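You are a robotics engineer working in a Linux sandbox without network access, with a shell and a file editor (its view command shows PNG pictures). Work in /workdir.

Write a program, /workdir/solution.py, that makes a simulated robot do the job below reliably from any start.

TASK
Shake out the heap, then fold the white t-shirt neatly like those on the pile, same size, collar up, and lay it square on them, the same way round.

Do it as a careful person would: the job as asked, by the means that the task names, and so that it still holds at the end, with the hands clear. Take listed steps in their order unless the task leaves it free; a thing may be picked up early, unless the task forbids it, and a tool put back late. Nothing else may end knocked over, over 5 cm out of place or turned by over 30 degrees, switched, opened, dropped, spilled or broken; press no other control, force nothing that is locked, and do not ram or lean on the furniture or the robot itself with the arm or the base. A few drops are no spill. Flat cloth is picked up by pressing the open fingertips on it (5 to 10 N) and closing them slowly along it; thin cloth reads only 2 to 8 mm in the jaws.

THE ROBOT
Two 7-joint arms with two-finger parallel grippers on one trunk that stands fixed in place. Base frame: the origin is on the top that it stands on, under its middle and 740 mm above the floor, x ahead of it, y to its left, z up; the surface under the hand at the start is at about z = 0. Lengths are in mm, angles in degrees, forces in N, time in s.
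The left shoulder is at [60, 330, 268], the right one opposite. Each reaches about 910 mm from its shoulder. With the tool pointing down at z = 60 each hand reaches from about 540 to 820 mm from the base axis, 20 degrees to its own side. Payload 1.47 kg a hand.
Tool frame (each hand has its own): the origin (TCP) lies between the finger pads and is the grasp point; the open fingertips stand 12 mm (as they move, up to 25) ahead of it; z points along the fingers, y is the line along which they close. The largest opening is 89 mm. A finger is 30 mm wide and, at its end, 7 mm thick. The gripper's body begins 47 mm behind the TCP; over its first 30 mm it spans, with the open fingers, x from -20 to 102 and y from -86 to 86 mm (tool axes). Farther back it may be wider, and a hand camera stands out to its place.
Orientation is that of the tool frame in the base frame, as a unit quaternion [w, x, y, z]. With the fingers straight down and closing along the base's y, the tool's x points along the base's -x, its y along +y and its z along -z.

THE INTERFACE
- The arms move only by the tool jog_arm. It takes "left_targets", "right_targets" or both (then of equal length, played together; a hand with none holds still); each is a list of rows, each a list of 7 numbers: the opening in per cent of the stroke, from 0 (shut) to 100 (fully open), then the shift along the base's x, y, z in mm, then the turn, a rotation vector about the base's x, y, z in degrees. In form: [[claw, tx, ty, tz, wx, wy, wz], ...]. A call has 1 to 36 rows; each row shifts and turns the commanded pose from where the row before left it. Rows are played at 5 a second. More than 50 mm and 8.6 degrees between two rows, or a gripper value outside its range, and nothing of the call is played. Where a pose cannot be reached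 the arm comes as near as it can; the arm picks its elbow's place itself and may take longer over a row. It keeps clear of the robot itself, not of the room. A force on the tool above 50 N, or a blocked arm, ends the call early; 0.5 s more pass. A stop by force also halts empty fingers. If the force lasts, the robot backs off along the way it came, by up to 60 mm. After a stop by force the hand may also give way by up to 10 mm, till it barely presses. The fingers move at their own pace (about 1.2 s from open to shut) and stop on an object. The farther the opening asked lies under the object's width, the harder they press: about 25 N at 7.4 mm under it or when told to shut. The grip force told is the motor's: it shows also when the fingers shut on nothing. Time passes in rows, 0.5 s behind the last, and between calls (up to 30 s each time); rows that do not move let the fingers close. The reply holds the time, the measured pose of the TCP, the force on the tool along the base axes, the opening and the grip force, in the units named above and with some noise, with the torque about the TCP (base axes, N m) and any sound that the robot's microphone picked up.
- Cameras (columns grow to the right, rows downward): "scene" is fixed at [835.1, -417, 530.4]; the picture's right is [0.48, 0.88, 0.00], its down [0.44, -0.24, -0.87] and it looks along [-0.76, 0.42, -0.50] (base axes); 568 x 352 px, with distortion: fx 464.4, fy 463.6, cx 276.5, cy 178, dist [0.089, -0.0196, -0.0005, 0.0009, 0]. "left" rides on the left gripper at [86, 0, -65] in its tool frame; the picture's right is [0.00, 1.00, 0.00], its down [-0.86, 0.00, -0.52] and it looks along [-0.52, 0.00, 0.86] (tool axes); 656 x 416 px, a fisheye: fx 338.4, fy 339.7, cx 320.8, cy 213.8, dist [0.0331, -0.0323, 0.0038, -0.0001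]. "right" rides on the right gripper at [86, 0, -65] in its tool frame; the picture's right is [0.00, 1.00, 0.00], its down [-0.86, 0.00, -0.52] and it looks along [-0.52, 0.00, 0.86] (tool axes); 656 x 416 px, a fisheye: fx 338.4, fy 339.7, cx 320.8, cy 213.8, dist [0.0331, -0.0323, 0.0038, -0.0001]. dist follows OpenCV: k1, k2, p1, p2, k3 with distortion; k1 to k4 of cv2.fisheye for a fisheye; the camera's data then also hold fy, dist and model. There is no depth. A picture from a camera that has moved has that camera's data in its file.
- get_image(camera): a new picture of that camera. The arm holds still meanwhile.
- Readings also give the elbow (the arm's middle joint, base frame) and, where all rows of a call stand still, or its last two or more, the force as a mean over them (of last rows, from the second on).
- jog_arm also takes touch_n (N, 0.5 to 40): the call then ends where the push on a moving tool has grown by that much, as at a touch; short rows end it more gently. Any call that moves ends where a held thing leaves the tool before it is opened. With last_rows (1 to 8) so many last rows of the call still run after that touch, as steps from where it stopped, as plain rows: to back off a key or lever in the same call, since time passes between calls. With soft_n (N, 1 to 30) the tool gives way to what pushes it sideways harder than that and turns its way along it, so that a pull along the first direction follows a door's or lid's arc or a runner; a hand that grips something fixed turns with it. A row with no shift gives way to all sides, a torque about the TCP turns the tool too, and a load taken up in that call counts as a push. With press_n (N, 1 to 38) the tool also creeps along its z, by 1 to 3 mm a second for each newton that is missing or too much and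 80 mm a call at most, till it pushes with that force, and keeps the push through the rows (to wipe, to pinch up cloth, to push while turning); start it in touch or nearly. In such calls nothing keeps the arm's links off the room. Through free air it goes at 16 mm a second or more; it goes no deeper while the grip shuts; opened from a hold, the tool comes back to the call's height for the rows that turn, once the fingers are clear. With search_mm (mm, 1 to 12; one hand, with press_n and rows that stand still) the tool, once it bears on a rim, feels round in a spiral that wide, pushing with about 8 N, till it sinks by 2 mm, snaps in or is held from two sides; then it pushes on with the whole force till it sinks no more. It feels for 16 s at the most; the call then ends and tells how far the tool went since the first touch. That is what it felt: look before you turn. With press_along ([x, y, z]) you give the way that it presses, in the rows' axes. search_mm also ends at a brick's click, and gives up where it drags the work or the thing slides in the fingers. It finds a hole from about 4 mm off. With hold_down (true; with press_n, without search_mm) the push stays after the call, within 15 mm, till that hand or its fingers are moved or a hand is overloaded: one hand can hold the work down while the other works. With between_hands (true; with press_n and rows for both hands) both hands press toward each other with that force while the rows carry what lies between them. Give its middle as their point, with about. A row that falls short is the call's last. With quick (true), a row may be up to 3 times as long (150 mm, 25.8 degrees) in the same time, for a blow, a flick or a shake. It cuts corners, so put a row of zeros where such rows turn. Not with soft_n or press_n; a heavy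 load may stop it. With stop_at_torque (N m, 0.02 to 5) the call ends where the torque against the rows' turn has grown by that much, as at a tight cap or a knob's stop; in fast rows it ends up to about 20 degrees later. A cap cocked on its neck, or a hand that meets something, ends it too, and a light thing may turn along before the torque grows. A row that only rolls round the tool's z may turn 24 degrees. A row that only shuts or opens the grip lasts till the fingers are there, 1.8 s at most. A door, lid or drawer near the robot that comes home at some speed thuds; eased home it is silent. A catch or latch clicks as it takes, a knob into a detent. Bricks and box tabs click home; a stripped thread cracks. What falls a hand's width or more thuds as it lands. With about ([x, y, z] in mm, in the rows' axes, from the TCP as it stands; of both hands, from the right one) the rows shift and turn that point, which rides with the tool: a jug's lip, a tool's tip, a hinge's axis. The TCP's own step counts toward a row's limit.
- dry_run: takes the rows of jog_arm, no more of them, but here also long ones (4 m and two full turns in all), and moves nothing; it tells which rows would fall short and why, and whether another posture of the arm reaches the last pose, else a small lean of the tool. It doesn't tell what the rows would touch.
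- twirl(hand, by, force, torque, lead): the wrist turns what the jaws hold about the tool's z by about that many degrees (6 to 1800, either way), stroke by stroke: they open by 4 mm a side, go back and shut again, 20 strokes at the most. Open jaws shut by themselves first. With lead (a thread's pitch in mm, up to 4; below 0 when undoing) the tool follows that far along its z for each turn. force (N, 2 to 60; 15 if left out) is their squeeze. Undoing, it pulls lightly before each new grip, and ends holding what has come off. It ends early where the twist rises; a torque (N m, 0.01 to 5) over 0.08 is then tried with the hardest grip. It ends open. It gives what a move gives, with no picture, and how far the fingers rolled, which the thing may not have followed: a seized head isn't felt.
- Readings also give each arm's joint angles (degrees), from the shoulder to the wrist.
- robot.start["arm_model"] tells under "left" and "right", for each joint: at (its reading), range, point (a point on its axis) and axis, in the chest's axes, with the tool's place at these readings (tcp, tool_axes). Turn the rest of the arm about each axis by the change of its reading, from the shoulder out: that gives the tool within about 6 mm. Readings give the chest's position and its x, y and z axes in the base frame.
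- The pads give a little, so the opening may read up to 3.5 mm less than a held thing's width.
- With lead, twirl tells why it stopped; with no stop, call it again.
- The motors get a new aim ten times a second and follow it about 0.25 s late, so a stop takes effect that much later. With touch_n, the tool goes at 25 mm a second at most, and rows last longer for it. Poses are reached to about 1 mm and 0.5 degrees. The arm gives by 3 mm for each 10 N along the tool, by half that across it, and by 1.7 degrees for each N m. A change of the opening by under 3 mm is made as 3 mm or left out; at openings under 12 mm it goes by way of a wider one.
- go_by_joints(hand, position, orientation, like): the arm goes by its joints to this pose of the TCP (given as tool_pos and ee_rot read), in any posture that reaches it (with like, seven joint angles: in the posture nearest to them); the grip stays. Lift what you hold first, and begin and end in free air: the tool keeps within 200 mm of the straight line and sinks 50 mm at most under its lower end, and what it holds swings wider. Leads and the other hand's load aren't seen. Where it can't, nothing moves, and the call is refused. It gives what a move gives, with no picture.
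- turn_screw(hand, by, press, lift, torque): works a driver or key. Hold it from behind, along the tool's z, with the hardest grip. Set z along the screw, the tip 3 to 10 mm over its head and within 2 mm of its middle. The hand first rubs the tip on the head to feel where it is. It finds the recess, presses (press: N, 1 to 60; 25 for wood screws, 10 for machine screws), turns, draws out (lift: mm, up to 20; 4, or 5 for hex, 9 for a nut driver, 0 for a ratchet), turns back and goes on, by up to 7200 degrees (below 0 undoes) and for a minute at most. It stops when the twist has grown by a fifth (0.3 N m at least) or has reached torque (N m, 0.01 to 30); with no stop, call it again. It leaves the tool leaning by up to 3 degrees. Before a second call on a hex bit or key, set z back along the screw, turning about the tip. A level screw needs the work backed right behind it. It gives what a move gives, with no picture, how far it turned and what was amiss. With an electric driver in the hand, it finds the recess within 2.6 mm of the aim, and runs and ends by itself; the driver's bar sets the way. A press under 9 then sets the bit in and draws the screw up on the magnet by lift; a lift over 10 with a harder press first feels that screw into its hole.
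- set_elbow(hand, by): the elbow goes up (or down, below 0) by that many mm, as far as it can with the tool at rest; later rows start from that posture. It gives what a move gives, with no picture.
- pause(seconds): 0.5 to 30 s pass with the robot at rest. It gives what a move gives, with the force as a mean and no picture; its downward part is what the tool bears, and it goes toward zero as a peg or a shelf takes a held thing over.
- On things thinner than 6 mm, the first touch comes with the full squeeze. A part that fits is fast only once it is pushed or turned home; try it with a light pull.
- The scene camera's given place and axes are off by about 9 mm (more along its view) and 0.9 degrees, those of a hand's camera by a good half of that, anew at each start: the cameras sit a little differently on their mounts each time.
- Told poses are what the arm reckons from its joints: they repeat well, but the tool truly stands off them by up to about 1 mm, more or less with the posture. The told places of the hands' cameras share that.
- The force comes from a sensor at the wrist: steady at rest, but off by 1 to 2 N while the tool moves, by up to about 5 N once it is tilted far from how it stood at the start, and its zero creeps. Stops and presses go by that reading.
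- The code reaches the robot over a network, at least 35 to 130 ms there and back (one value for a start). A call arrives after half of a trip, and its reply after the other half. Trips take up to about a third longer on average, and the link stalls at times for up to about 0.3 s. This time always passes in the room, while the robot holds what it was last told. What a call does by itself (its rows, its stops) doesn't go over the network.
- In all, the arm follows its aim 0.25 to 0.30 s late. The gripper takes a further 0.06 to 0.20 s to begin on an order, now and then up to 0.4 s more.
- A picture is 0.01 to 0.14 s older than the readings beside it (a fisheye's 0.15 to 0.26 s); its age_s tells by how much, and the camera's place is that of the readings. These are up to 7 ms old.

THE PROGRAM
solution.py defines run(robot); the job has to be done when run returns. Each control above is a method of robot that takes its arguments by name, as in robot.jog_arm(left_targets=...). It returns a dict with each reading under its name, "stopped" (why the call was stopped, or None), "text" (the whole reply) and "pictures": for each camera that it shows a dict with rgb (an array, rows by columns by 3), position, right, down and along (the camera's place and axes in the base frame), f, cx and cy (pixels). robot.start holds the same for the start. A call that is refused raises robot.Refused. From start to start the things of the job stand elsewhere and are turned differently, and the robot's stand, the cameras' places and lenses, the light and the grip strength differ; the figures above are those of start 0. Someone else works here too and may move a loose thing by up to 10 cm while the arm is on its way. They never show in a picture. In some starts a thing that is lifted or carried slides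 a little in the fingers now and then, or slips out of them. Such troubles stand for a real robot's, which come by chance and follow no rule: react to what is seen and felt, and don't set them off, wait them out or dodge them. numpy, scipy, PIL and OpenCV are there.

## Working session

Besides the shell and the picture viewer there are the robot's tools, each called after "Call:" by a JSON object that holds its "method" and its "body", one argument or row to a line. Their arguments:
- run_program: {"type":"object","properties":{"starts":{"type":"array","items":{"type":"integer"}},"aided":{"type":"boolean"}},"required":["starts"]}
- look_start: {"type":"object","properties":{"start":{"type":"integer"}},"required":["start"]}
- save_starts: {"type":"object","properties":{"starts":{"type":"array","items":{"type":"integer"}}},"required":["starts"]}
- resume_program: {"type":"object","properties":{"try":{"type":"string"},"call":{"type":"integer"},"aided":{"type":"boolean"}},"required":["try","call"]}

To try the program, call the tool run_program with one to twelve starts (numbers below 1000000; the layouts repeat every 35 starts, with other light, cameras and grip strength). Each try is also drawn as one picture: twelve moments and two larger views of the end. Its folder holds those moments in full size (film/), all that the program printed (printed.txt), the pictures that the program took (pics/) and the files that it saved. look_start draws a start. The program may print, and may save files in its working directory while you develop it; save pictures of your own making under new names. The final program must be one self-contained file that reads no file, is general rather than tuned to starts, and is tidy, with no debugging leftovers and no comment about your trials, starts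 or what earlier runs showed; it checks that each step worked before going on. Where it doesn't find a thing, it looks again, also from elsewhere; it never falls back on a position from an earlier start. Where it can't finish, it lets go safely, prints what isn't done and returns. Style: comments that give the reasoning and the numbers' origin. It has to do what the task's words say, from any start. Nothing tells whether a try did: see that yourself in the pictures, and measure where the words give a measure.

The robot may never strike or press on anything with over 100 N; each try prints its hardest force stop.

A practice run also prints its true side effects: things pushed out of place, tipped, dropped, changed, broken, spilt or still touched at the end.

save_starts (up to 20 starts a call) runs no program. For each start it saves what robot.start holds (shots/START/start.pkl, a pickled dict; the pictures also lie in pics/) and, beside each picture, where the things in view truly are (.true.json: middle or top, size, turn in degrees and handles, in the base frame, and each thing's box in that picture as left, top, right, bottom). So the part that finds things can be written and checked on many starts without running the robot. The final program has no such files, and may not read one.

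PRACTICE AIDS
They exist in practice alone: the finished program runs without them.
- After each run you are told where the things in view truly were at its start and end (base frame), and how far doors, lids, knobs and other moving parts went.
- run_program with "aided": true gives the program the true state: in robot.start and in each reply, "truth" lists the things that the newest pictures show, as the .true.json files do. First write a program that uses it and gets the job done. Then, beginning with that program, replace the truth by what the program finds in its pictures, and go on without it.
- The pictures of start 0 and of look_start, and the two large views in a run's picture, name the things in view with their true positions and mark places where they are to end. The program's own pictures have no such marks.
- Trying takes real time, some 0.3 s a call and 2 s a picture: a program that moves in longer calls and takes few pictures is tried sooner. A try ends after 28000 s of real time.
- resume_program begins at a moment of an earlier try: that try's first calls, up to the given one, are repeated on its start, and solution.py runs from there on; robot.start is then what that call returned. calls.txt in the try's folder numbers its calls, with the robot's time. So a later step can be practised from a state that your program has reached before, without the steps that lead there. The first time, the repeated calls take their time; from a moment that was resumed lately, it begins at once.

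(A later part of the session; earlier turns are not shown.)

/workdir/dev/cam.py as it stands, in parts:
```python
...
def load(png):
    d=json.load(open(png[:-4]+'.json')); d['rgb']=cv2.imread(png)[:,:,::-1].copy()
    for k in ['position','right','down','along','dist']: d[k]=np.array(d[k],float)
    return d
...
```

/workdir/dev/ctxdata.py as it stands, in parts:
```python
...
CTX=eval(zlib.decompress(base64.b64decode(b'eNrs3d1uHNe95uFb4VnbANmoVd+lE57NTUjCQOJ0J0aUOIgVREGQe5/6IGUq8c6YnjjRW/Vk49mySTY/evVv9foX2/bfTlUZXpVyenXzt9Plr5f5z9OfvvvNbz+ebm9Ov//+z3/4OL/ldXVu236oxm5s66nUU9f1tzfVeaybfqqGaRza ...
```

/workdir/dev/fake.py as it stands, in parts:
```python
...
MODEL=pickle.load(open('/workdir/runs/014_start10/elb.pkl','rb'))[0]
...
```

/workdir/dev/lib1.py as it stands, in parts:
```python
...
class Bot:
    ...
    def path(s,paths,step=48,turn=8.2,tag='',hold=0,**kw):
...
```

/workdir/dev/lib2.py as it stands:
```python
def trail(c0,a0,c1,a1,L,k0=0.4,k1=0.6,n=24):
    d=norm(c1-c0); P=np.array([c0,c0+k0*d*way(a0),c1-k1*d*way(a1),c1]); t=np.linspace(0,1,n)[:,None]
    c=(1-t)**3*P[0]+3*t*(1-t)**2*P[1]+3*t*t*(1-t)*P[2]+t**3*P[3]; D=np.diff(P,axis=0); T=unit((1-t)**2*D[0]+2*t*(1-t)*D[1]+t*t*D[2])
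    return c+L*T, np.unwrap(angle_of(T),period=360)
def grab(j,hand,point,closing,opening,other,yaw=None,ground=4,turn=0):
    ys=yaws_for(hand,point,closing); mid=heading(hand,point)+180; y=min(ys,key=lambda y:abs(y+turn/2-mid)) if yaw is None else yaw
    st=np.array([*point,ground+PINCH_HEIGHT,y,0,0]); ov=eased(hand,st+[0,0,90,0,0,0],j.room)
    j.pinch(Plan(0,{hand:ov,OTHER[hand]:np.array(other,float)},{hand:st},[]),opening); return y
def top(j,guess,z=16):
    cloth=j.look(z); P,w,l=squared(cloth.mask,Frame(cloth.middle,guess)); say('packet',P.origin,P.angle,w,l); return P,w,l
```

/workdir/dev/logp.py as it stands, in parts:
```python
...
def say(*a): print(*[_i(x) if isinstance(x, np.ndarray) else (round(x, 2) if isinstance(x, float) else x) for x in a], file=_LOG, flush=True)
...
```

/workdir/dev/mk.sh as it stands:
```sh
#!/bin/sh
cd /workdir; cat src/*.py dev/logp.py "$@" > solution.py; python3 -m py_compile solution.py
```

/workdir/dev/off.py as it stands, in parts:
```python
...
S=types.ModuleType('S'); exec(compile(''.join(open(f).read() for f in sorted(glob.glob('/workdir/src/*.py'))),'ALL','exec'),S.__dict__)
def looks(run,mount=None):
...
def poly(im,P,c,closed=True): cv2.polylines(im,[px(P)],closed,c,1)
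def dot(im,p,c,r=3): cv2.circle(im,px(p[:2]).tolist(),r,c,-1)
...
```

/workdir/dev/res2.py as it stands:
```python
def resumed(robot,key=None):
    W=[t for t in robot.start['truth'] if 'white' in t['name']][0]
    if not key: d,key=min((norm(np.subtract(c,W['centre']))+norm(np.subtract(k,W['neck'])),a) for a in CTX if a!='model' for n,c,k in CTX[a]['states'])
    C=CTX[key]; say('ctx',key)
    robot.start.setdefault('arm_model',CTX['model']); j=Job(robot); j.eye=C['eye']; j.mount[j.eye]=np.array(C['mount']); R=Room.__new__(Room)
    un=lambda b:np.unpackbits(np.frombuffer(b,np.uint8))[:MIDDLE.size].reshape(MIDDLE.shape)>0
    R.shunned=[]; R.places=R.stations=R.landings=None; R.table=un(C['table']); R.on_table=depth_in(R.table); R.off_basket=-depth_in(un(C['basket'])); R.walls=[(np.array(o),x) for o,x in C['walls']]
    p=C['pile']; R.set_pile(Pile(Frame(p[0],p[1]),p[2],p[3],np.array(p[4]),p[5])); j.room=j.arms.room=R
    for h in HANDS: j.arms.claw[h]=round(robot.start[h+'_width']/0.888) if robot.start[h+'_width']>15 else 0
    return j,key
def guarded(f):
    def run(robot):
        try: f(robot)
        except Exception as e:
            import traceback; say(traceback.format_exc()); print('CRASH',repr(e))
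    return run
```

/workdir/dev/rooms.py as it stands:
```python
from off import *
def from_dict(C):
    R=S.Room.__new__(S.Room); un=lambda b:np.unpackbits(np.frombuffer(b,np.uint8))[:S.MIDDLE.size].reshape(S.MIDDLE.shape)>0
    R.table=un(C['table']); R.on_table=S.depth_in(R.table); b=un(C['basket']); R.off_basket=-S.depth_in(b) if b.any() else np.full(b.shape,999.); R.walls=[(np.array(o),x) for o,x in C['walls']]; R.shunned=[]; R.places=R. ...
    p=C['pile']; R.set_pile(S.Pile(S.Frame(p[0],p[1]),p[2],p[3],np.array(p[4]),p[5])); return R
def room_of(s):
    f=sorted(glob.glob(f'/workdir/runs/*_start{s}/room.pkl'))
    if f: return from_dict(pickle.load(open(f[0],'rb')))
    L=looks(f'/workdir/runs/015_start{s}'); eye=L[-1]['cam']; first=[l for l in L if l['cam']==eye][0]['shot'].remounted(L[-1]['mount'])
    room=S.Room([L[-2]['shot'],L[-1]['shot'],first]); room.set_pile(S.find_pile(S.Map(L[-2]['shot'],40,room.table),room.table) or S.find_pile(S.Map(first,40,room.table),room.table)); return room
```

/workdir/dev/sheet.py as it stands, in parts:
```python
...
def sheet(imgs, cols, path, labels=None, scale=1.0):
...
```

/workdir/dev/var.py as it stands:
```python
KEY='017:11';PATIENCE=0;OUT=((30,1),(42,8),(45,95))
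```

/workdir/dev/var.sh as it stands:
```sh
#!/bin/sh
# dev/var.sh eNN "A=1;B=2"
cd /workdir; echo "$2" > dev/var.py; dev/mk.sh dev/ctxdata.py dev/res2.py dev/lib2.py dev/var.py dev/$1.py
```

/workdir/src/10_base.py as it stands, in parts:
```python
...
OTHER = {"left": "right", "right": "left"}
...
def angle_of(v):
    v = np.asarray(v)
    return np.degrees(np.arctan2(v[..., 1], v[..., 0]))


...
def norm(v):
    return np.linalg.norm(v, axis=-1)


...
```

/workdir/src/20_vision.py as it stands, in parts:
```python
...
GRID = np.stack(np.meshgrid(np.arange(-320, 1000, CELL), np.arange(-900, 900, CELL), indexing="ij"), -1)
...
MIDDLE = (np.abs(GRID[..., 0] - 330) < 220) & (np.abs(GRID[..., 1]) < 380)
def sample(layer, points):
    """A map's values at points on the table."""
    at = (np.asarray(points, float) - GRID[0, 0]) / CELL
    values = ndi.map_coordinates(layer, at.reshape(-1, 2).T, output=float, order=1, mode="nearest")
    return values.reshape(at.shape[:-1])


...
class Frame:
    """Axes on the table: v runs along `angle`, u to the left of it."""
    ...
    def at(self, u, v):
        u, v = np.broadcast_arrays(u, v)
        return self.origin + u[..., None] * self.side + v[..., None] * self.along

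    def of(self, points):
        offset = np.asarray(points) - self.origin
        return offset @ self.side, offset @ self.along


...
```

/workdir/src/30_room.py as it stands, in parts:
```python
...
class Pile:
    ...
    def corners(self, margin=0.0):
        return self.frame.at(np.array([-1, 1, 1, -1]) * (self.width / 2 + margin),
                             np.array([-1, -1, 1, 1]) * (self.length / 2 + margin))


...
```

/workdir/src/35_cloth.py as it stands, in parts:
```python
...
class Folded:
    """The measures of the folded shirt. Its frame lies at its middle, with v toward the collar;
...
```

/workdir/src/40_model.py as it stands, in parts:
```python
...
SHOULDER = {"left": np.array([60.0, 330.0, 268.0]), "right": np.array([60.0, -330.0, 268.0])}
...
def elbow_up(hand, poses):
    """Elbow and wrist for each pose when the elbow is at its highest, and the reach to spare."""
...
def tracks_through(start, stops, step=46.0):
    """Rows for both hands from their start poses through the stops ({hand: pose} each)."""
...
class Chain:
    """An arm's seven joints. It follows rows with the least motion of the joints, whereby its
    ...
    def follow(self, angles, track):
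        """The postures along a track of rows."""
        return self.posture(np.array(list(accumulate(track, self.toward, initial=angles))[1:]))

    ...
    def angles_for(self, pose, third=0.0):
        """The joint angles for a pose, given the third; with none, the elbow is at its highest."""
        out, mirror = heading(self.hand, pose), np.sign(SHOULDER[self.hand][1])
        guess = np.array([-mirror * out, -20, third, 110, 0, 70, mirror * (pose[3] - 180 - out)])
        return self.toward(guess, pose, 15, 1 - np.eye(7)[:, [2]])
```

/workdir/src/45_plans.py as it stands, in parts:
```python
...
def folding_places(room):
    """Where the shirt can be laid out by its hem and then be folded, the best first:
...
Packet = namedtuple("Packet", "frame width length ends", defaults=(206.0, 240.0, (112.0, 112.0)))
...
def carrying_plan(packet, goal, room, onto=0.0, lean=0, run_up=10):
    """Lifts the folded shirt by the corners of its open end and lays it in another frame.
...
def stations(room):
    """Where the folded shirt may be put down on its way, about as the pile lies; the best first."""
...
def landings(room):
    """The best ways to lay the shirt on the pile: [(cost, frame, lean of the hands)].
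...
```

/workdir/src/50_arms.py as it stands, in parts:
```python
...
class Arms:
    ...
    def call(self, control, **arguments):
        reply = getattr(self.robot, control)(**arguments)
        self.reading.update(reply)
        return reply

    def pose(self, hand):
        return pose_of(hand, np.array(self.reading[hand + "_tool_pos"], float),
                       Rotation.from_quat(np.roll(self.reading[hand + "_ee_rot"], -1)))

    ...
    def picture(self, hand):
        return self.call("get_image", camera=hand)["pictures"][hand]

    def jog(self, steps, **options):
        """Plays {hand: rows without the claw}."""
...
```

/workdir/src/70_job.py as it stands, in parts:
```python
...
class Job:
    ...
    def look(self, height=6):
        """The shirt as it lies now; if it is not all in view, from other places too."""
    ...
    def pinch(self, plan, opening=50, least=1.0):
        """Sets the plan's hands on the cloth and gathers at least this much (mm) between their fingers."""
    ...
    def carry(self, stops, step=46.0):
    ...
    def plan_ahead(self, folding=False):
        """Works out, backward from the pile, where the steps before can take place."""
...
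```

```bash
cd /workdir; export OMP_NUM_THREADS=1 OPENBLAS_NUM_THREADS=1; cat > dev/t20.py <<'E'
import sys,re; sys.path.insert(0,'/workdir/dev')
from fake import *
ch={h:S.Chain(h,MODEL[h]) for h in S.HANDS}
rows=[]
for f in sorted(glob.glob('runs/056_*/log.txt')):
    prev={}
    for l in open(f):
        m=re.findall(r'([LR])\[([-\d,]+)\] w\S+ F\S+ e(\d+)',l)
        if len(m)!=2: continue
        for h,p,e in m:
            h='left' if h=='L' else 'right'; p=np.array(eval(p),float); e=int(e)
            if h in prev and 'go_by' not in l:
                p0,e0=prev[h]; d=S.norm(p[:3]-p0[:3])
                if d>20:
                    w=S.elbow_up(h,p[None])[1][0]; span=S.norm(w-S.SHOULDER[h])
                    if e0<6 and d<200:
                        tr=S.tracks_through({k:p0 for k in S.HANDS},[{h:p}])[h]; el=ch[h].follow(ch[h].angles_for(p0),tr)[0][-1]
                        pe=S.norm(el-S.elbow_up(h,p[None])[0][0]); rows.append((span,e,pe,d,f[9:-8],l.split()[0],h[0],p0,p))
            prev[h]=(p,e)
rows.sort(key=lambda r:r[0])
for r in rows:
    if r[0]<215 or abs(r[1]-r[2])>25: print('%3.0f e%3d pred%3.0f d%3.0f'%r[:4],*r[4:7],r[7].astype(int).tolist(),r[8].astype(int).tolist())
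print(len(rows))
E
python3 dev/t20.py | head -70
```

```text
129 e 44 pred  5 d 56 start23 273 r [290, -408, 65, 227, 0, 0] [246, -415, 31, 227, 0, 0]
148 e  7 pred  5 d 57 start0 254 r [296, -437, 67, 188, 0, 0] [252, -445, 32, 188, 0, 0]
151 e  9 pred  6 d 56 start23 348 r [298, -438, 67, 218, 0, 0] [254, -446, 34, 218, 0, 0]
153 e  0 pred  1 d 88 start34 276 l [207, 396, 130, 186, -25, -6] [205, 396, 42, 186, -14, -2]
153 e  4 pred  7 d 88 start13 203 r [147, -169, 130, 185, -17, -6] [147, -170, 42, 185, -14, -1]
153 e  1 pred  1 d 88 start22 233 r [207, -155, 130, 273, 0, 0] [206, -155, 42, 273, 0, 0]
155 e  5 pred  3 d 88 start17 393 r [158, -202, 130, 252, -4, -13] [157, -202, 42, 252, -4, -14]
155 e  0 pred  1 d 87 start23 82 r [289, -356, 129, 185, -12, 1] [288, -356, 42, 185, 0, 0]
158 e  4 pred  1 d 88 start6 205 l [100, 170, 130, 111, -5, 13] [101, 171, 42, 111, -5, 13]
159 e  1 pred  1 d 89 start6 124 r [283, -256, 130, 317, 0, 0] [282, -257, 41, 317, 0, 0]
160 e  1 pred  0 d 88 start13 258 l [197, 139, 130, 73, 0, 0] [197, 140, 42, 73, 0, 0]
160 e  2 pred  5 d 88 start2 122 r [183, -187, 130, 173, -14, 2] [183, -187, 42, 173, -14, 2]
160 e  4 pred  1 d 89 start13 148 r [179, -126, 131, 168, 0, 0] [178, -127, 42, 168, 0, 0]
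161 e219 pred  1 d 65 start0 274 r [345, -369, 131, 212, 3, -1] [303, -374, 82, 213, 4, -2]
161 e  7 pred  2 d 88 start2 153 l [160, 191, 130, 100, -2, 14] [160, 191, 42, 100, -2, 14]
161 e 12 pred  2 d 97 start6 132 r [372, -289, 31, 317, 6, 1] [390, -295, 126, 317, 24, 2]
162 e  4 pred  1 d 88 start22 98 r [197, -136, 130, 90, 0, 0] [197, -137, 42, 90, 0, 0]
162 e  4 pred  1 d 88 start34 115 r [120, -174, 130, 248, -5, -13] [120, -173, 42, 248, -5, -13]
162 e  9 pred  7 d 57 start34 249 l [284, 434, 67, 188, 0, 0] [239, 434, 32, 188, -5, -4]
162 e  2 pred  1 d 88 start17 142 r [284, -260, 130, 287, -12, -4] [286, -259, 42, 287, 0, 0]
163 e  7 pred  6 d 57 start34 69 l [281, 438, 67, 178, 0, 0] [236, 445, 33, 178, -5, -3]
166 e 54 pred 32 d106 start9 117 l [396, 312, 27, 120, 0, 0] [304, 259, 33, 120, 12, 12]
166 e  1 pred  2 d 88 start0 197 r [198, -439, 130, 154, -17, 10] [198, -439, 42, 153, -12, 6]
167 e  5 pred  1 d 89 start27 57 r [95, -91, 130, 251, 1, 6] [94, -91, 41, 251, 0, 0]
168 e  2 pred  7 d 97 start6 172 r [379, -276, 30, 331, 6, 1] [368, -293, 125, 331, 18, 3]
168 e 14 pred 10 d 57 start34 103 r [188, -164, 68, 268, -3, -5] [143, -165, 33, 268, -5, -11]
169 e  4 pred  5 d 88 start9 143 l [316, 287, 130, 211, -9, -3] [316, 286, 42, 211, 3, -5]
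169 e 39 pred 34 d192 start23 295 l [244, 170, 166, 163, -8, 7] [115, 123, 32, 163, -2, 6]
170 e  5 pred  2 d 88 start33 98 r [109, -162, 130, 242, -7, -12] [110, -163, 42, 242, -6, -13]
170 e 14 pred 12 d 55 start13 213 r [189, -164, 66, 297, -4, -5] [145, -164, 33, 297, -5, -11]
170 e 19 pred 17 d 55 start6 215 l [148, 194, 65, 110, -10, 15] [107, 178, 32, 110, -5, 17]
173 e  4 pred  2 d 88 start34 357 r [124, -165, 130, 247, -5, -13] [124, -165, 42, 247, -6, -13]
173 e  1 pred  1 d 87 start33 290 r [303, -285, 130, 110, -12, -2] [304, -286, 43, 110, 0, 0]
175 e  0 pred  1 d 87 start33 98 l [243, 159, 130, 62, -4, 4] [243, 160, 43, 62, 0, 0]
176 e  6 pred  4 d 87 start2 153 r [188, -177, 130, 280, 2, -14] [187, -178, 43, 280, 2, -14]
176 e  1 pred  0 d 88 start17 393 l [232, 145, 130, 72, 0, 0] [231, 146, 42, 72, 0, 0]
177 e  6 pred  4 d 56 start33 223 r [284, -465, 66, 183, 0, 0] [240, -465, 32, 183, -5, 3]
178 e  4 pred  0 d 88 start9 129 l [119, 158, 130, 119, -7, 12] [119, 159, 42, 119, -7, 13]
179 e  1 pred  1 d 87 start0 326 r [307, -274, 129, 109, -12, -3] [307, -273, 42, 110, 0, 0]
181 e  4 pred  1 d 88 start13 258 r [137, -157, 130, 253, -4, -14] [136, -157, 42, 253, -4, -13]
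182 e  4 pred  2 d 88 start34 115 l [105, 146, 130, 118, -7, 13] [105, 145, 42, 118, -7, 12]
182 e  2 pred  1 d 87 start34 259 l [212, 444, 130, 212, -12, -7] [211, 443, 43, 212, -12, -7]
184 e  5 pred  1 d 87 start13 223 r [109, -145, 130, 269, 0, -14] [109, -145, 43, 269, 0, -14]
184 e  1 pred  1 d 88 start2 82 r [119, -77, 130, 140, 0, 0] [119, -78, 42, 139, 0, 0]
185 e  1 pred  3 d 88 start13 165 l [259, 320, 130, 210, -18, -7] [259, 320, 42, 209, -12, -7]
188 e  1 pred  3 d 87 start22 116 r [197, -166, 130, 180, -14, 0] [196, -167, 43, 179, -14, 0]
188 e  3 pred  0 d 88 start17 142 l [140, 79, 130, 107, 0, 0] [139, 79, 42, 107, 0, 0]
189 e  1 pred  1 d 86 start6 205 r [213, -116, 129, 291, 0, 0] [212, -115, 43, 291, 0, 0]
189 e  1 pred  3 d 88 start23 285 r [228, -427, 130, 163, -18, 7] [228, -426, 42, 162, -14, 4]
189 e  1 pred  1 d 88 start9 129 r [246, -141, 130, 299, 0, 0] [245, -142, 42, 299, 0, 0]
190 e 11 pred  8 d 55 start23 254 l [166, 114, 67, 200, -3, 5] [124, 99, 34, 200, -2, 5]
191 e  4 pred  4 d 88 start33 75 r [209, -244, 130, 147, -29, 12] [208, -244, 42, 147, -24, 15]
192 e  5 pred  1 d 88 start6 142 l [281, 182, 130, 266, 0, 0] [282, 182, 42, 267, 0, 0]
192 e 18 pred 15 d100 start23 122 l [195, 126, 98, 207, -4, 6] [124, 100, 32, 208, -1, 6]
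193 e  1 pred  1 d 86 start0 104 r [213, -462, 129, 161, -18, 8] [212, -463, 43, 161, -13, 5]
193 e  3 pred  3 d 88 start22 98 l [206, 173, 130, 90, 0, 14] [206, 175, 42, 90, 0, 14]
193 e  2 pred  1 d 87 start13 97 r [180, -89, 130, 156, 0, 0] [179, -90, 43, 156, 0, 0]
193 e  2 pred  1 d 88 start34 324 l [218, 451, 130, 205, -13, -6] [218, 451, 42, 205, -13, -6]
195 e  1 pred  2 d 88 start0 85 r [222, -445, 130, 154, -17, 10] [223, -446, 42, 154, -13, 6]
195 e  3 pred  1 d 88 start34 79 l [226, 444, 130, 196, -14, -4] [225, 445, 42, 196, -14, -4]
196 e  4 pred  1 d 88 start22 211 r [207, -101, 130, 152, 0, 0] [206, -102, 42, 152, 0, 0]
196 e  1 pred  4 d 97 start6 217 r [216, -121, 30, 289, 0, 0] [197, -130, 125, 289, 0, 0]
197 e  4 pred  1 d 88 start0 153 l [287, 179, 130, 200, 0, 0] [286, 179, 42, 200, 0, 0]
198 e  3 pred  0 d 88 start33 37 l [267, 152, 130, 184, 0, 0] [267, 152, 42, 184, 0, 0]
198 e  3 pred  1 d 86 start22 56 r [210, -103, 129, 164, 0, 0] [210, -102, 43, 164, 0, 0]
200 e  5 pred  2 d 88 start22 233 l [189, 159, 130, 93, -1, 14] [187, 158, 42, 93, -1, 14]
200 e  1 pred  1 d 86 start0 64 r [332, -282, 129, 173, -6, -1] [331, -282, 43, 173, 0, 0]
201 e  1 pred  1 d 88 start22 77 r [244, -122, 130, 283, 0, 0] [243, -124, 42, 283, 0, 0]
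203 e  3 pred  2 d103 start27 172 l [208, 465, 82, 269, -1, -14] [178, 424, 172, 269, -1, -14]
203 e 10 pred  8 d 56 start23 72 l [171, 105, 66, 186, -3, 5] [129, 90, 32, 186, -1, 6]
```

```bash
cd /workdir; export OMP_NUM_THREADS=1 OPENBLAS_NUM_THREADS=1; cat >> dev/rooms.py <<'E'
def room_key(a):
    if ':' not in str(a): return room_of(int(a))
    k,s=a.split(':'); return from_dict(pickle.load(open(f'/workdir/runs/{k}_start{s}/room.pkl','rb')))
def room_map(room,label=''):
    im=np.zeros(S.MIDDLE.shape+(3,),np.uint8); im[room.table]=70; im[room.free>0]=110; im[room.workable>0]=150; im[room.off_basket<0]=(200,120,0); im[room.off_pile<0]=(0,160,0)
    for o,d in room.walls: im[np.abs(S.GRID@o-d)<2]=(0,0,255)
    dot(im,room.pile.frame.at(0,100),(255,255,255),4)
    for h in S.HANDS: dot(im,S.SHOULDER[h],(255,255,255),32)
    return im
def fin_map(im,label):
    im=np.ascontiguousarray(im[60:560][::-1,::-1]); cv2.putText(im,label,(5,25),0,.9,(0,255,255),2); return cv2.resize(im,None,fx=.55,fy=.55,interpolation=cv2.INTER_AREA)
E
cat > dev/t21.py <<'E'
import sys,time; sys.path.insert(0,'/workdir/dev')
from rooms import *
ims=[]
for a in sys.argv[1:]:
    room=room_key(a); t=time.time(); room.stations=S.stations(room); room.landings=S.landings(room); t1=time.time()
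    P=S.folding_places(room) if room.landings else []
    print(a,room.pile.frame.origin.round(),round(room.pile.frame.angle),[(round(float(S.angle_of(o))),round(d)) for o,d in room.walls],'land',[(round(c),l) for c,f,l in room.landings],'places',[(round(w),f.origin.round().astype(int).tolist(),round(f.angle),s) for w,f,s in P[:5]],len(P),'cpu',round(t1-t),round(time.time()-t1),flush=True)
    im=room_map(room)
    for w,f,s in P[:3][::-1]: poly(im,f.at(*(S.SHIRT*[1,-1]).T),(0,255,255) if f is P[0][1] else (255,0,255))
    ims.append(fin_map(im,a))
sheet(ims,3,'/workdir/out/a.png')
E
time python3 dev/t21.py 056:4 056:22 056:6 4 22 6
```

```text
056:4 [ 372. -593.] 185 [(-180, 222), (180, 232)] land [(56, 0)] places [(-7, [336, -196], 270, [-1]), (-9, [384, -196], 280, [-1]), (-9, [384, -228], 280, [-1]), (-10, [288, -212], 260, [-1]), (-11, [336, 204], 90, [-1])] 19 cpu 2 45
056:22 [ 341. -319.] 184 [(-180, 222), (180, 232)] land [(0, 0), (6, 0), (12, 0)] places [(-12, [368, -132], 270, [-1]), (-14, [400, -116], 280, [-1]), (-19, [320, -132], 260, [-1]), (-20, [416, 300], 70, [-1]), (-31, [352, -164], 270, [-1])] 5 cpu 5 24
056:6 [330. 403.] -48 [(-45, 522), (180, 288)] land [(0, 25), (6, 25), (12, 25)] places [(-9, [592, 156], 20, [1]), (-41, [272, -164], 240, [-1]), (-41, [240, -196], 240, [-1]), (-74, [240, -180], 230, [-1])] 4 cpu 1 28
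4 [ 372. -593.] 185 [(-180, 222), (180, 232)] land [(56, 0)] places [(-7, [336, -196], 270, [-1]), (-9, [384, -196], 280, [-1]), (-9, [384, -228], 280, [-1]), (-10, [288, -212], 260, [-1]), (-11, [336, 204], 90, [-1])] 19 cpu 2 43
22 [ 341. -319.] 184 [(-180, 222), (180, 232)] land [(0, 0), (6, 0), (12, 0)] places [(-12, [368, -132], 270, [-1]), (-14, [400, -116], 280, [-1]), (-19, [320, -132], 260, [-1]), (-20, [416, 300], 70, [-1]), (-31, [352, -164], 270, [-1])] 5 cpu 4 23
6 [330. 403.] -48 [(-45, 521), (180, 294)] land [(0, 25), (6, 25), (12, 25)] places [(-8, [592, 156], 20, [1]), (-23, [224, -180], 230, [-1]), (-42, [240, -196], 240, [-1])] 3 cpu 1 19
real	3m17.416s
user	3m2.571s
sys	0m2.068s
```

View /workdir/out/a.png

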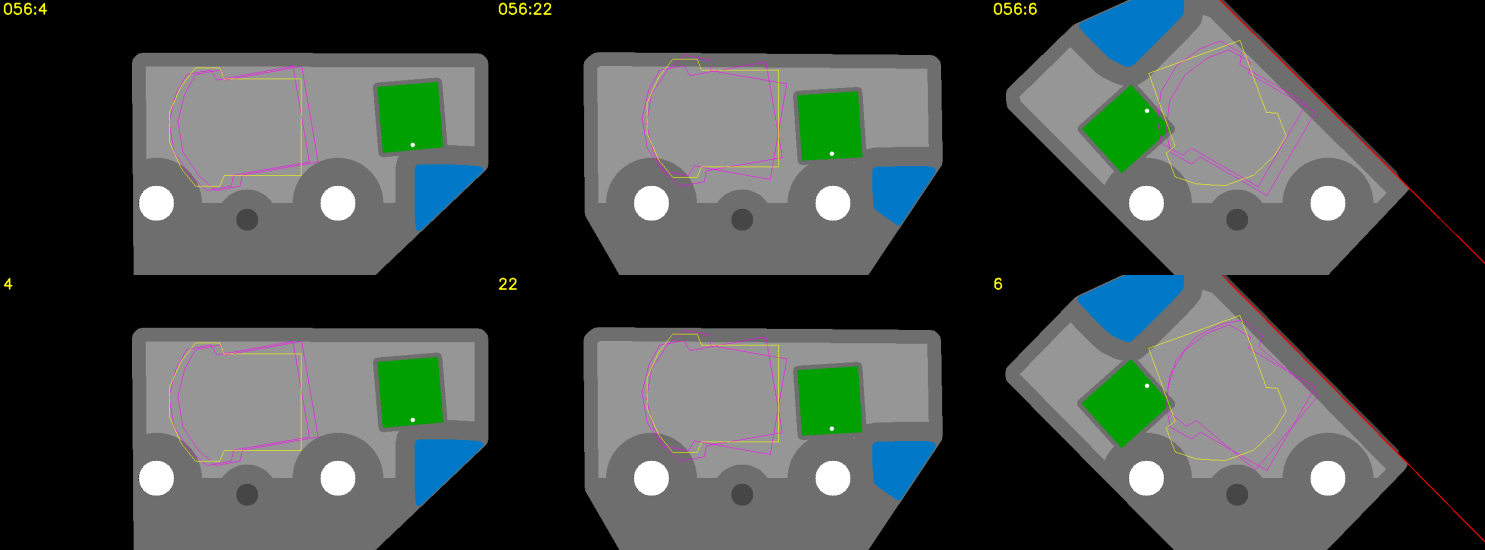

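```bash
cd /workdir; export OMP_NUM_THREADS=1 OPENBLAS_NUM_THREADS=1; cat > dev/t22.py <<'E'
import sys,time; sys.path.insert(0,'/workdir/dev')
from rooms import *
R={}
for s in range(35):
    f=sorted(glob.glob(f'/workdir/runs/*_start{s}/room.pkl'))
    room=from_dict(pickle.load(open(f[-1],'rb'))) if f else room_of(s); P=room.pile
    R[s]=dict(table=np.packbits(room.table).tobytes(), basket=np.packbits(room.off_basket < 0).tobytes(), walls=[(o.tolist(), float(d)) for o, d in room.walls],pile=(P.frame.origin.tolist(), P.frame.angle, float(P.width), float(P.length), P.ink.tolist(), float(P.light)))
    far=S.SHOULDER[S.OTHER[P.hand]]; d=lambda v,z:min(S.norm(np.append(P.frame.at(u,v),z-22)-far) for u in (85,-85))
    print(s,P.frame.origin.round(),round(P.frame.angle%360),'ready %.0f mid %.0f end %.0f'%(d(-130,266),d(0,168),d(70,84)),'near end %.0f'%max(S.norm(P.frame.at(u,70)-S.SHOULDER[P.hand][:2]) for u in (85,-85)),'basket %.0f'%S.sample(room.off_basket,P.corners()).min(),'edge %.0f'%S.sample(room.on_table,P.corners()).min())
pickle.dump(R,open('dev/rooms.pkl','wb'))
E
python3 dev/t22.py | sort -k7 -n -t' ' | awk '{print}' | sort -t'y' -k2 -n; cat >> dev/rooms.py <<'E'
def room_key(a):
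    if ':' not in str(a): return from_dict(pickle.load(open('/workdir/dev/rooms.pkl','rb'))[int(a)])
    k,s=a.split(':'); return from_dict(pickle.load(open(f'/workdir/runs/{k}_start{s}/room.pkl','rb')))
E
```

```text
22 [ 341. -319.] 184 ready 689 mid 640 end 639 near end 230 basket 70 edge 99
10 [ 403. -409.] 205 ready 741 mid 740 end 762 near end 367 basket 109 edge 62
15 [ 395. -380.] 189 ready 756 mid 715 end 715 near end 314 basket 118 edge 90
1 [ 399. -376.] 180 ready 780 mid 719 end 708 near end 299 basket 108 edge 99
6 [330. 403.] 312 ready 783 mid 718 end 705 near end 388 basket 77 edge 88
12 [ 425. -370.] 181 ready 788 mid 725 end 713 near end 321 basket 67 edge 73
30 [332. 432.] 315 ready 803 mid 743 end 732 near end 398 basket 119 edge 75
11 [ 408. -421.] 184 ready 808 mid 759 end 754 near end 338 basket 136 edge 84
34 [ 476. -389.] 190 ready 809 mid 761 end 756 near end 394 basket 87 edge 63
26 [ 444. -378.] 179 ready 811 mid 743 end 727 near end 339 basket 155 edge 54
28 [340. 422.] 308 ready 813 mid 741 end 724 near end 400 basket 76 edge 83
29 [ 440. -410.] 186 ready 813 mid 763 end 757 near end 364 basket 129 edge 50
8 [ 426. -435.] 190 ready 816 mid 776 end 776 near end 370 basket 90 edge 58
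27 [332. 452.] 313 ready 828 mid 763 end 749 near end 403 basket 74 edge 61
2 [ 393. -465.] 186 ready 831 mid 790 end 789 near end 355 basket 82 edge 96
7 [ 378. -455.] 179 ready 834 mid 779 end 771 near end 324 basket 85 edge 116
14 [ 382. -426.] 168 ready 841 mid 763 end 741 near end 287 basket 57 edge 105
21 [ 427. -409.] 172 ready 844 mid 766 end 745 near end 324 basket 67 edge 59
31 [ 487. -448.] 192 ready 856 mid 816 end 814 near end 434 basket 114 edge 48
16 [ 399. -409.] 158 ready 862 mid 767 end 733 near end 307 basket 82 edge 76
32 [ 337. -462.] 163 ready 862 mid 782 end 758 near end 268 basket 78 edge 87
20 [ 440. -452.] 178 ready 869 mid 805 end 789 near end 369 basket 79 edge 61
24 [ 485. -449.] 184 ready 877 mid 820 end 808 near end 417 basket 90 edge 56
5 [ 362. -523.] 176 ready 891 mid 836 end 826 near end 355 basket 121 edge 80
0 [ 447. -502.] 186 ready 893 mid 846 end 840 near end 419 basket 145 edge 89
18 [ 370. -488.] 163 ready 902 mid 818 end 792 near end 308 basket 79 edge 57
25 [ 455. -478.] 177 ready 903 mid 835 end 818 near end 393 basket 95 edge 87
13 [ 504. -460.] 181 ready 907 mid 841 end 824 near end 433 basket 112 edge 43
3 [ 456. -459.] 169 ready 908 mid 826 end 799 near end 369 basket 78 edge 77
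9 [ 450. -478.] 169 ready 921 mid 840 end 814 near end 375 basket 77 edge 84
19 [ 457. -501.] 176 ready 925 mid 857 end 839 near end 407 basket 78 edge 83
17 [ 475. -511.] 182 ready 928 mid 870 end 857 near end 439 basket 97 edge 76
4 [ 372. -593.] 185 ready 935 mid 900 end 900 near end 433 basket 70 edge 69
33 [ 486. -553.] 192 ready 942 mid 906 end 906 near end 493 basket 100 edge 49
23 [ 489. -555.] 174 ready 992 mid 920 end 899 near end 463 basket 70 edge 51
```

```bash
cd /workdir; python3 - <<'E'
import pickle
L=pickle.load(open('runs/059_start11/looks.pkl','rb'))
print(L[1]['truth']['white'])
print(L[-1]['truth']['white']); print(L[-1]['truth']['grey'])
E
cat > dev/e43.py <<'E'
@guarded
def run(robot):
    j,key=resumed(robot,KEY)
    folded=Folded(j.look(16)); j.plan_ahead()
    goal=Frame([340,-110],170)
    plan=carrying_plan(folded,goal,j.room); say('plan',float(plan.worth))
    hands=j.pinch(plan,66,5.3)
    j.carry(plan.stops[:2],38)
    H={h:plan.stops[2][h]+[0,0,20,0,0,0] for h in hands}; j.carry([H],38)
    def rep(tag):
        j.arms.picture('scene'); W=TRUTH['white']; hv=np.mean([goal.of(H[h][:2])[1] for h in hands])
        say('==',tag,'hands',float(np.mean([goal.of(j.arms.pose(h)[:2])[1] for h in hands])-hv),'centre',float(goal.of(W['centre'][:2])[1]-hv),W['centre'][2],'sleeves',np.array([[goal.of(c[:2])[1]-hv,c[2]] for c in W['own_corners'][2:]]))
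    rep('hang')
    for rows in TRIALS:
        j.arms.jog({h:[[*(v*goal.along),z,0,0,0] for v,z in rows] for h in hands},quick=True); rep(str(rows))
        j.carry([{h:j.arms.pose(h)*[1,1,0,1,1,1]+[0,0,H[h][2],0,0,0] for h in hands},H],30); j.arms.call('pause',seconds=0.5)
E
dev/var.sh e43 "KEY='017:11';PATIENCE=0;TRIALS=[[(0,-25),(30,-25),(30,-25),(20,-25)],[(35,0),(35,0),(-35,0),(-35,0),(0,-80),(30,-30)],[(35,0),(35,0),(-35,0),(-35,0),(0,0),(0,-80),(30,-30)],[(70,0),(0,0),(-70,0),(0,0),(0,-80),(30,-30)],[(70,0),(-70,0),(0,-20),(0,-60),(30,-30)]]"; python3 - <<'E'
import sys; sys.path.insert(0,'dev')
exec(open('dev/ctxdata.py').read())
from rooms import *
room=from_dict(CTX['017:11']); p=S.carrying_plan(S.Packet(S.Frame([336,-101],66),210,224,(106,110)),S.Frame([340,-110],170),room); print(p and (p.worth,p.stops[2]))
E
```

```text
{'name': 'white t-shirt', 'centre': [539.0, -413.0, 159.0], 'corners': [[590.0, -511.0, 87.0], [565.0, -315.0, 91.0], [517.0, -306.0, 254.0], [512.0, -497.0, 233.0]], 'top_z': 285.0, 'own_corners': [[511.0, -458.0, 250.0], [503.0, -344.0, 235.0], [535.0, -343.0, 145.0], [523.0, -415.0, 162.0]], 'lies_open': 0.08, 'neck': [515.0, -400.0, 272.0]}
{'name': 'white t-shirt', 'centre': [404.0, -421.0, 55.0], 'corners': [[510.0, -522.0, 60.0], [496.0, -310.0, 58.0], [279.0, -339.0, 34.0], [284.0, -518.0, 40.0]], 'top_z': 78.0, 'own_corners': [[294.0, -470.0, 46.0], [276.0, -365.0, 37.0], [415.0, -350.0, 51.0], [406.0, -424.0, 53.0]], 'lies_open': 0.27, 'neck': [292.0, -419.0, 62.0]}
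{'name': 'folded grey t-shirt', 'centre': [406.0, -427.0, 31.0], 'size': [215.0, 244.0, 21.0], 'yaw': 95.0, 'tilt': 0, 'foot_top_z': [21.0, 41.0]}
(np.float64(10.304055349429753), {'left': array([473.43529085, -44.17096832, 220.        , 260.        ,
        11.81769304,  -2.08377813]), 'right': array([ 446.85780088, -218.19918704,  220.        ,  270.        ,
         12.        ,   14.        ])})
```

```bash
cd /workdir; python3 - <<'E'
s=open('dev/e43.py').read()
s=s.replace("'sleeves',np.array([[goal.of(c[:2])[1]-hv,c[2]] for c in W['own_corners'][2:]]))","'corners',np.array(sorted([round(goal.of(c[:2])[1]-hv),c[2]] for c in W['corners'])))")
open('dev/e43.py','w').write(s)
E
dev/var.sh e43 "KEY='017:11';PATIENCE=0;TRIALS=[[(0,-25),(30,-25),(30,-25),(20,-25)],[(35,0),(35,0),(-35,0),(-35,0),(0,-80),(30,-30)],[(35,0),(35,0),(-35,0),(-35,0),(0,0),(0,-80),(30,-30)],[(70,0),(0,0),(-70,0),(0,0),(0,-80),(30,-30)],[(70,0),(-70,0),(0,-20),(0,-60),(30,-30)]]"
```

```text
(no output)
```

Call:
{"method": "resume_program", "body": {
  "try": "058_start11",
  "call": 156,
  "aided": true
}}

```text
start 11: the program ran to its end; ended at 370 s after 32 calls; force stops 0; side effects: shirt is still touched; picture: runs/060_start11/film.png
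truly, at the start (base frame, mm): white t-shirt middle [386.0, -70.0, 36.0], its own corners (two of the hem, then the upper outer ends) [[399.0, -139.0, 2.0], [369.0, -94.0, 2.0], [384.0, 38.0, 1.0], [463.0, -97.0, 11.0]], the middle of its top edge [393.0, -32.0, 40.0], 16% lying open; folded grey t-shirt middle [406.0, -427.0, 31.0], turned 95.0 degrees; folded black t-shirt middle [404.0, -422.0, 10.0], turned 92.0 degrees
truly, at the end (base frame, mm): white t-shirt middle [470.0, -135.0, 130.0], its own corners (two of the hem, then the upper outer ends) [[433.0, -167.0, 219.0], [457.0, -65.0, 214.0], [475.0, -62.0, 97.0], [462.0, -147.0, 118.0]], the middle of its top edge [451.0, -116.0, 247.0], 9% lying open; folded grey t-shirt middle [406.0, -427.0, 31.0], turned 95.0 degrees; folded black t-shirt middle [404.0, -422.0, 10.0], turned 92.0 degrees
```

```bash
cd /workdir; grep -v "go_by\|pic " runs/060_start11/log.txt | cut -c1-200 | grep "==\|rep\|run_code\|Trace\|Error" ; python3 dev/pics.py - scene 266
```

```text
6 [43] t=332 pinch<_run_code L[453,-53,28,156,-5,-11] w58.5 F[-1,1,3] e3 R[292,15,31,165,11,-14] w59.1 F[0,1,5] e1 
== hang hands -0.53 centre -11.35 133.0 corners [-52,60,-46,42,-9,209,7,220]
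13 [225] t=345 _run_code<_run_module_as_main L[395,-31,139,260,12,-2] w8.7 F[0,0,0] e3 R[369,-206,139,270,12,14] w7.5 F[0,0,0] e52 
== [(0, -25), (30, -25), (30, -25), (20, -25)] hands 79.23 centre 41.42 49.0 corners [-43,9,-40,13,71,108,86,120]
16 [261] t=349 _run_code<_run_module_as_main L[471,-43,238,260,12,-2] w8.7 F[-1,0,-1] e5 R[448,-218,239,270,12,14] w7.5 F[0,0,0] e54 
17 [288] t=352 _run_code<_run_module_as_main L[442,-38,129,260,12,-2] w8.7 F[0,0,0] e12 R[419,-212,130,270,12,14] w7.5 F[0,0,0] e46 
== [(35, 0), (35, 0), (-35, 0), (-35, 0), (0, -80), (30, -30)] hands 30.2 centre -15.29 44.0 corners [-105,9,-98,12,21,100,38,110]
20 [316] t=355 _run_code<_run_module_as_main L[472,-44,239,260,12,-2] w8.7 F[0,0,0] e8 R[447,-219,238,270,12,14] w7.5 F[0,0,0] e53 
21 [337] t=357 _run_code<_run_module_as_main L[443,-39,130,260,12,-2] w8.7 F[0,1,0] e11 R[417,-214,128,270,12,14] w7.5 F[0,0,0] e45 
== [(35, 0), (35, 0), (-35, 0), (-35, 0), (0, 0), (0, -80), (30, -30)] hands 30.22 centre 9.68 43.0 corners [-64,12,-60,8,33,8,48,19]
24 [371] t=360 _run_code<_run_module_as_main L[473,-44,239,260,12,-2] w8.7 F[-1,0,0] e7 R[448,-219,239,270,12,14] w7.5 F[0,0,0] e52 
25 [393] t=362 _run_code<_run_module_as_main L[443,-39,128,260,12,-2] w8.7 F[0,1,0] e13 R[419,-213,128,270,12,14] w7.5 F[0,0,0] e44 
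== [(70, 0), (0, 0), (-70, 0), (0, 0), (0, -80), (30, -30)] hands 29.59 centre -15.46 43.0 corners [-104,12,-100,15,22,98,36,109]
28 [416] t=365 _run_code<_run_module_as_main L[472,-44,239,260,12,-2] w8.7 F[0,0,0] e9 R[447,-219,239,270,12,14] w7.5 F[0,0,0] e50 
29 [430] t=367 _run_code<_run_module_as_main L[443,-39,130,260,12,-2] w8.7 F[0,0,0] e12 R[418,-213,130,270,12,14] w7.5 F[0,0,0] e42 
== [(70, 0), (-70, 0), (0, -20), (0, -60), (30, -30)] hands 30.08 centre -18.59 44.0 corners [-107,11,-104,15,23,100,36,111]
32 [458] t=370 _run_code<_run_module_as_main L[472,-44,239,260,12,-2] w8.7 F[0,0,0] e7 R[448,-218,239,270,12,14] w7.5 F[0,0,0] e49 
{'white': ([478.0, -137.0, 44.0], None, 149.0), 'black': ([404.0, -422.0, 10.0], 92.0, None), 'grey': ([406.0, -427.0, 31.0], 95.0, None)}
```

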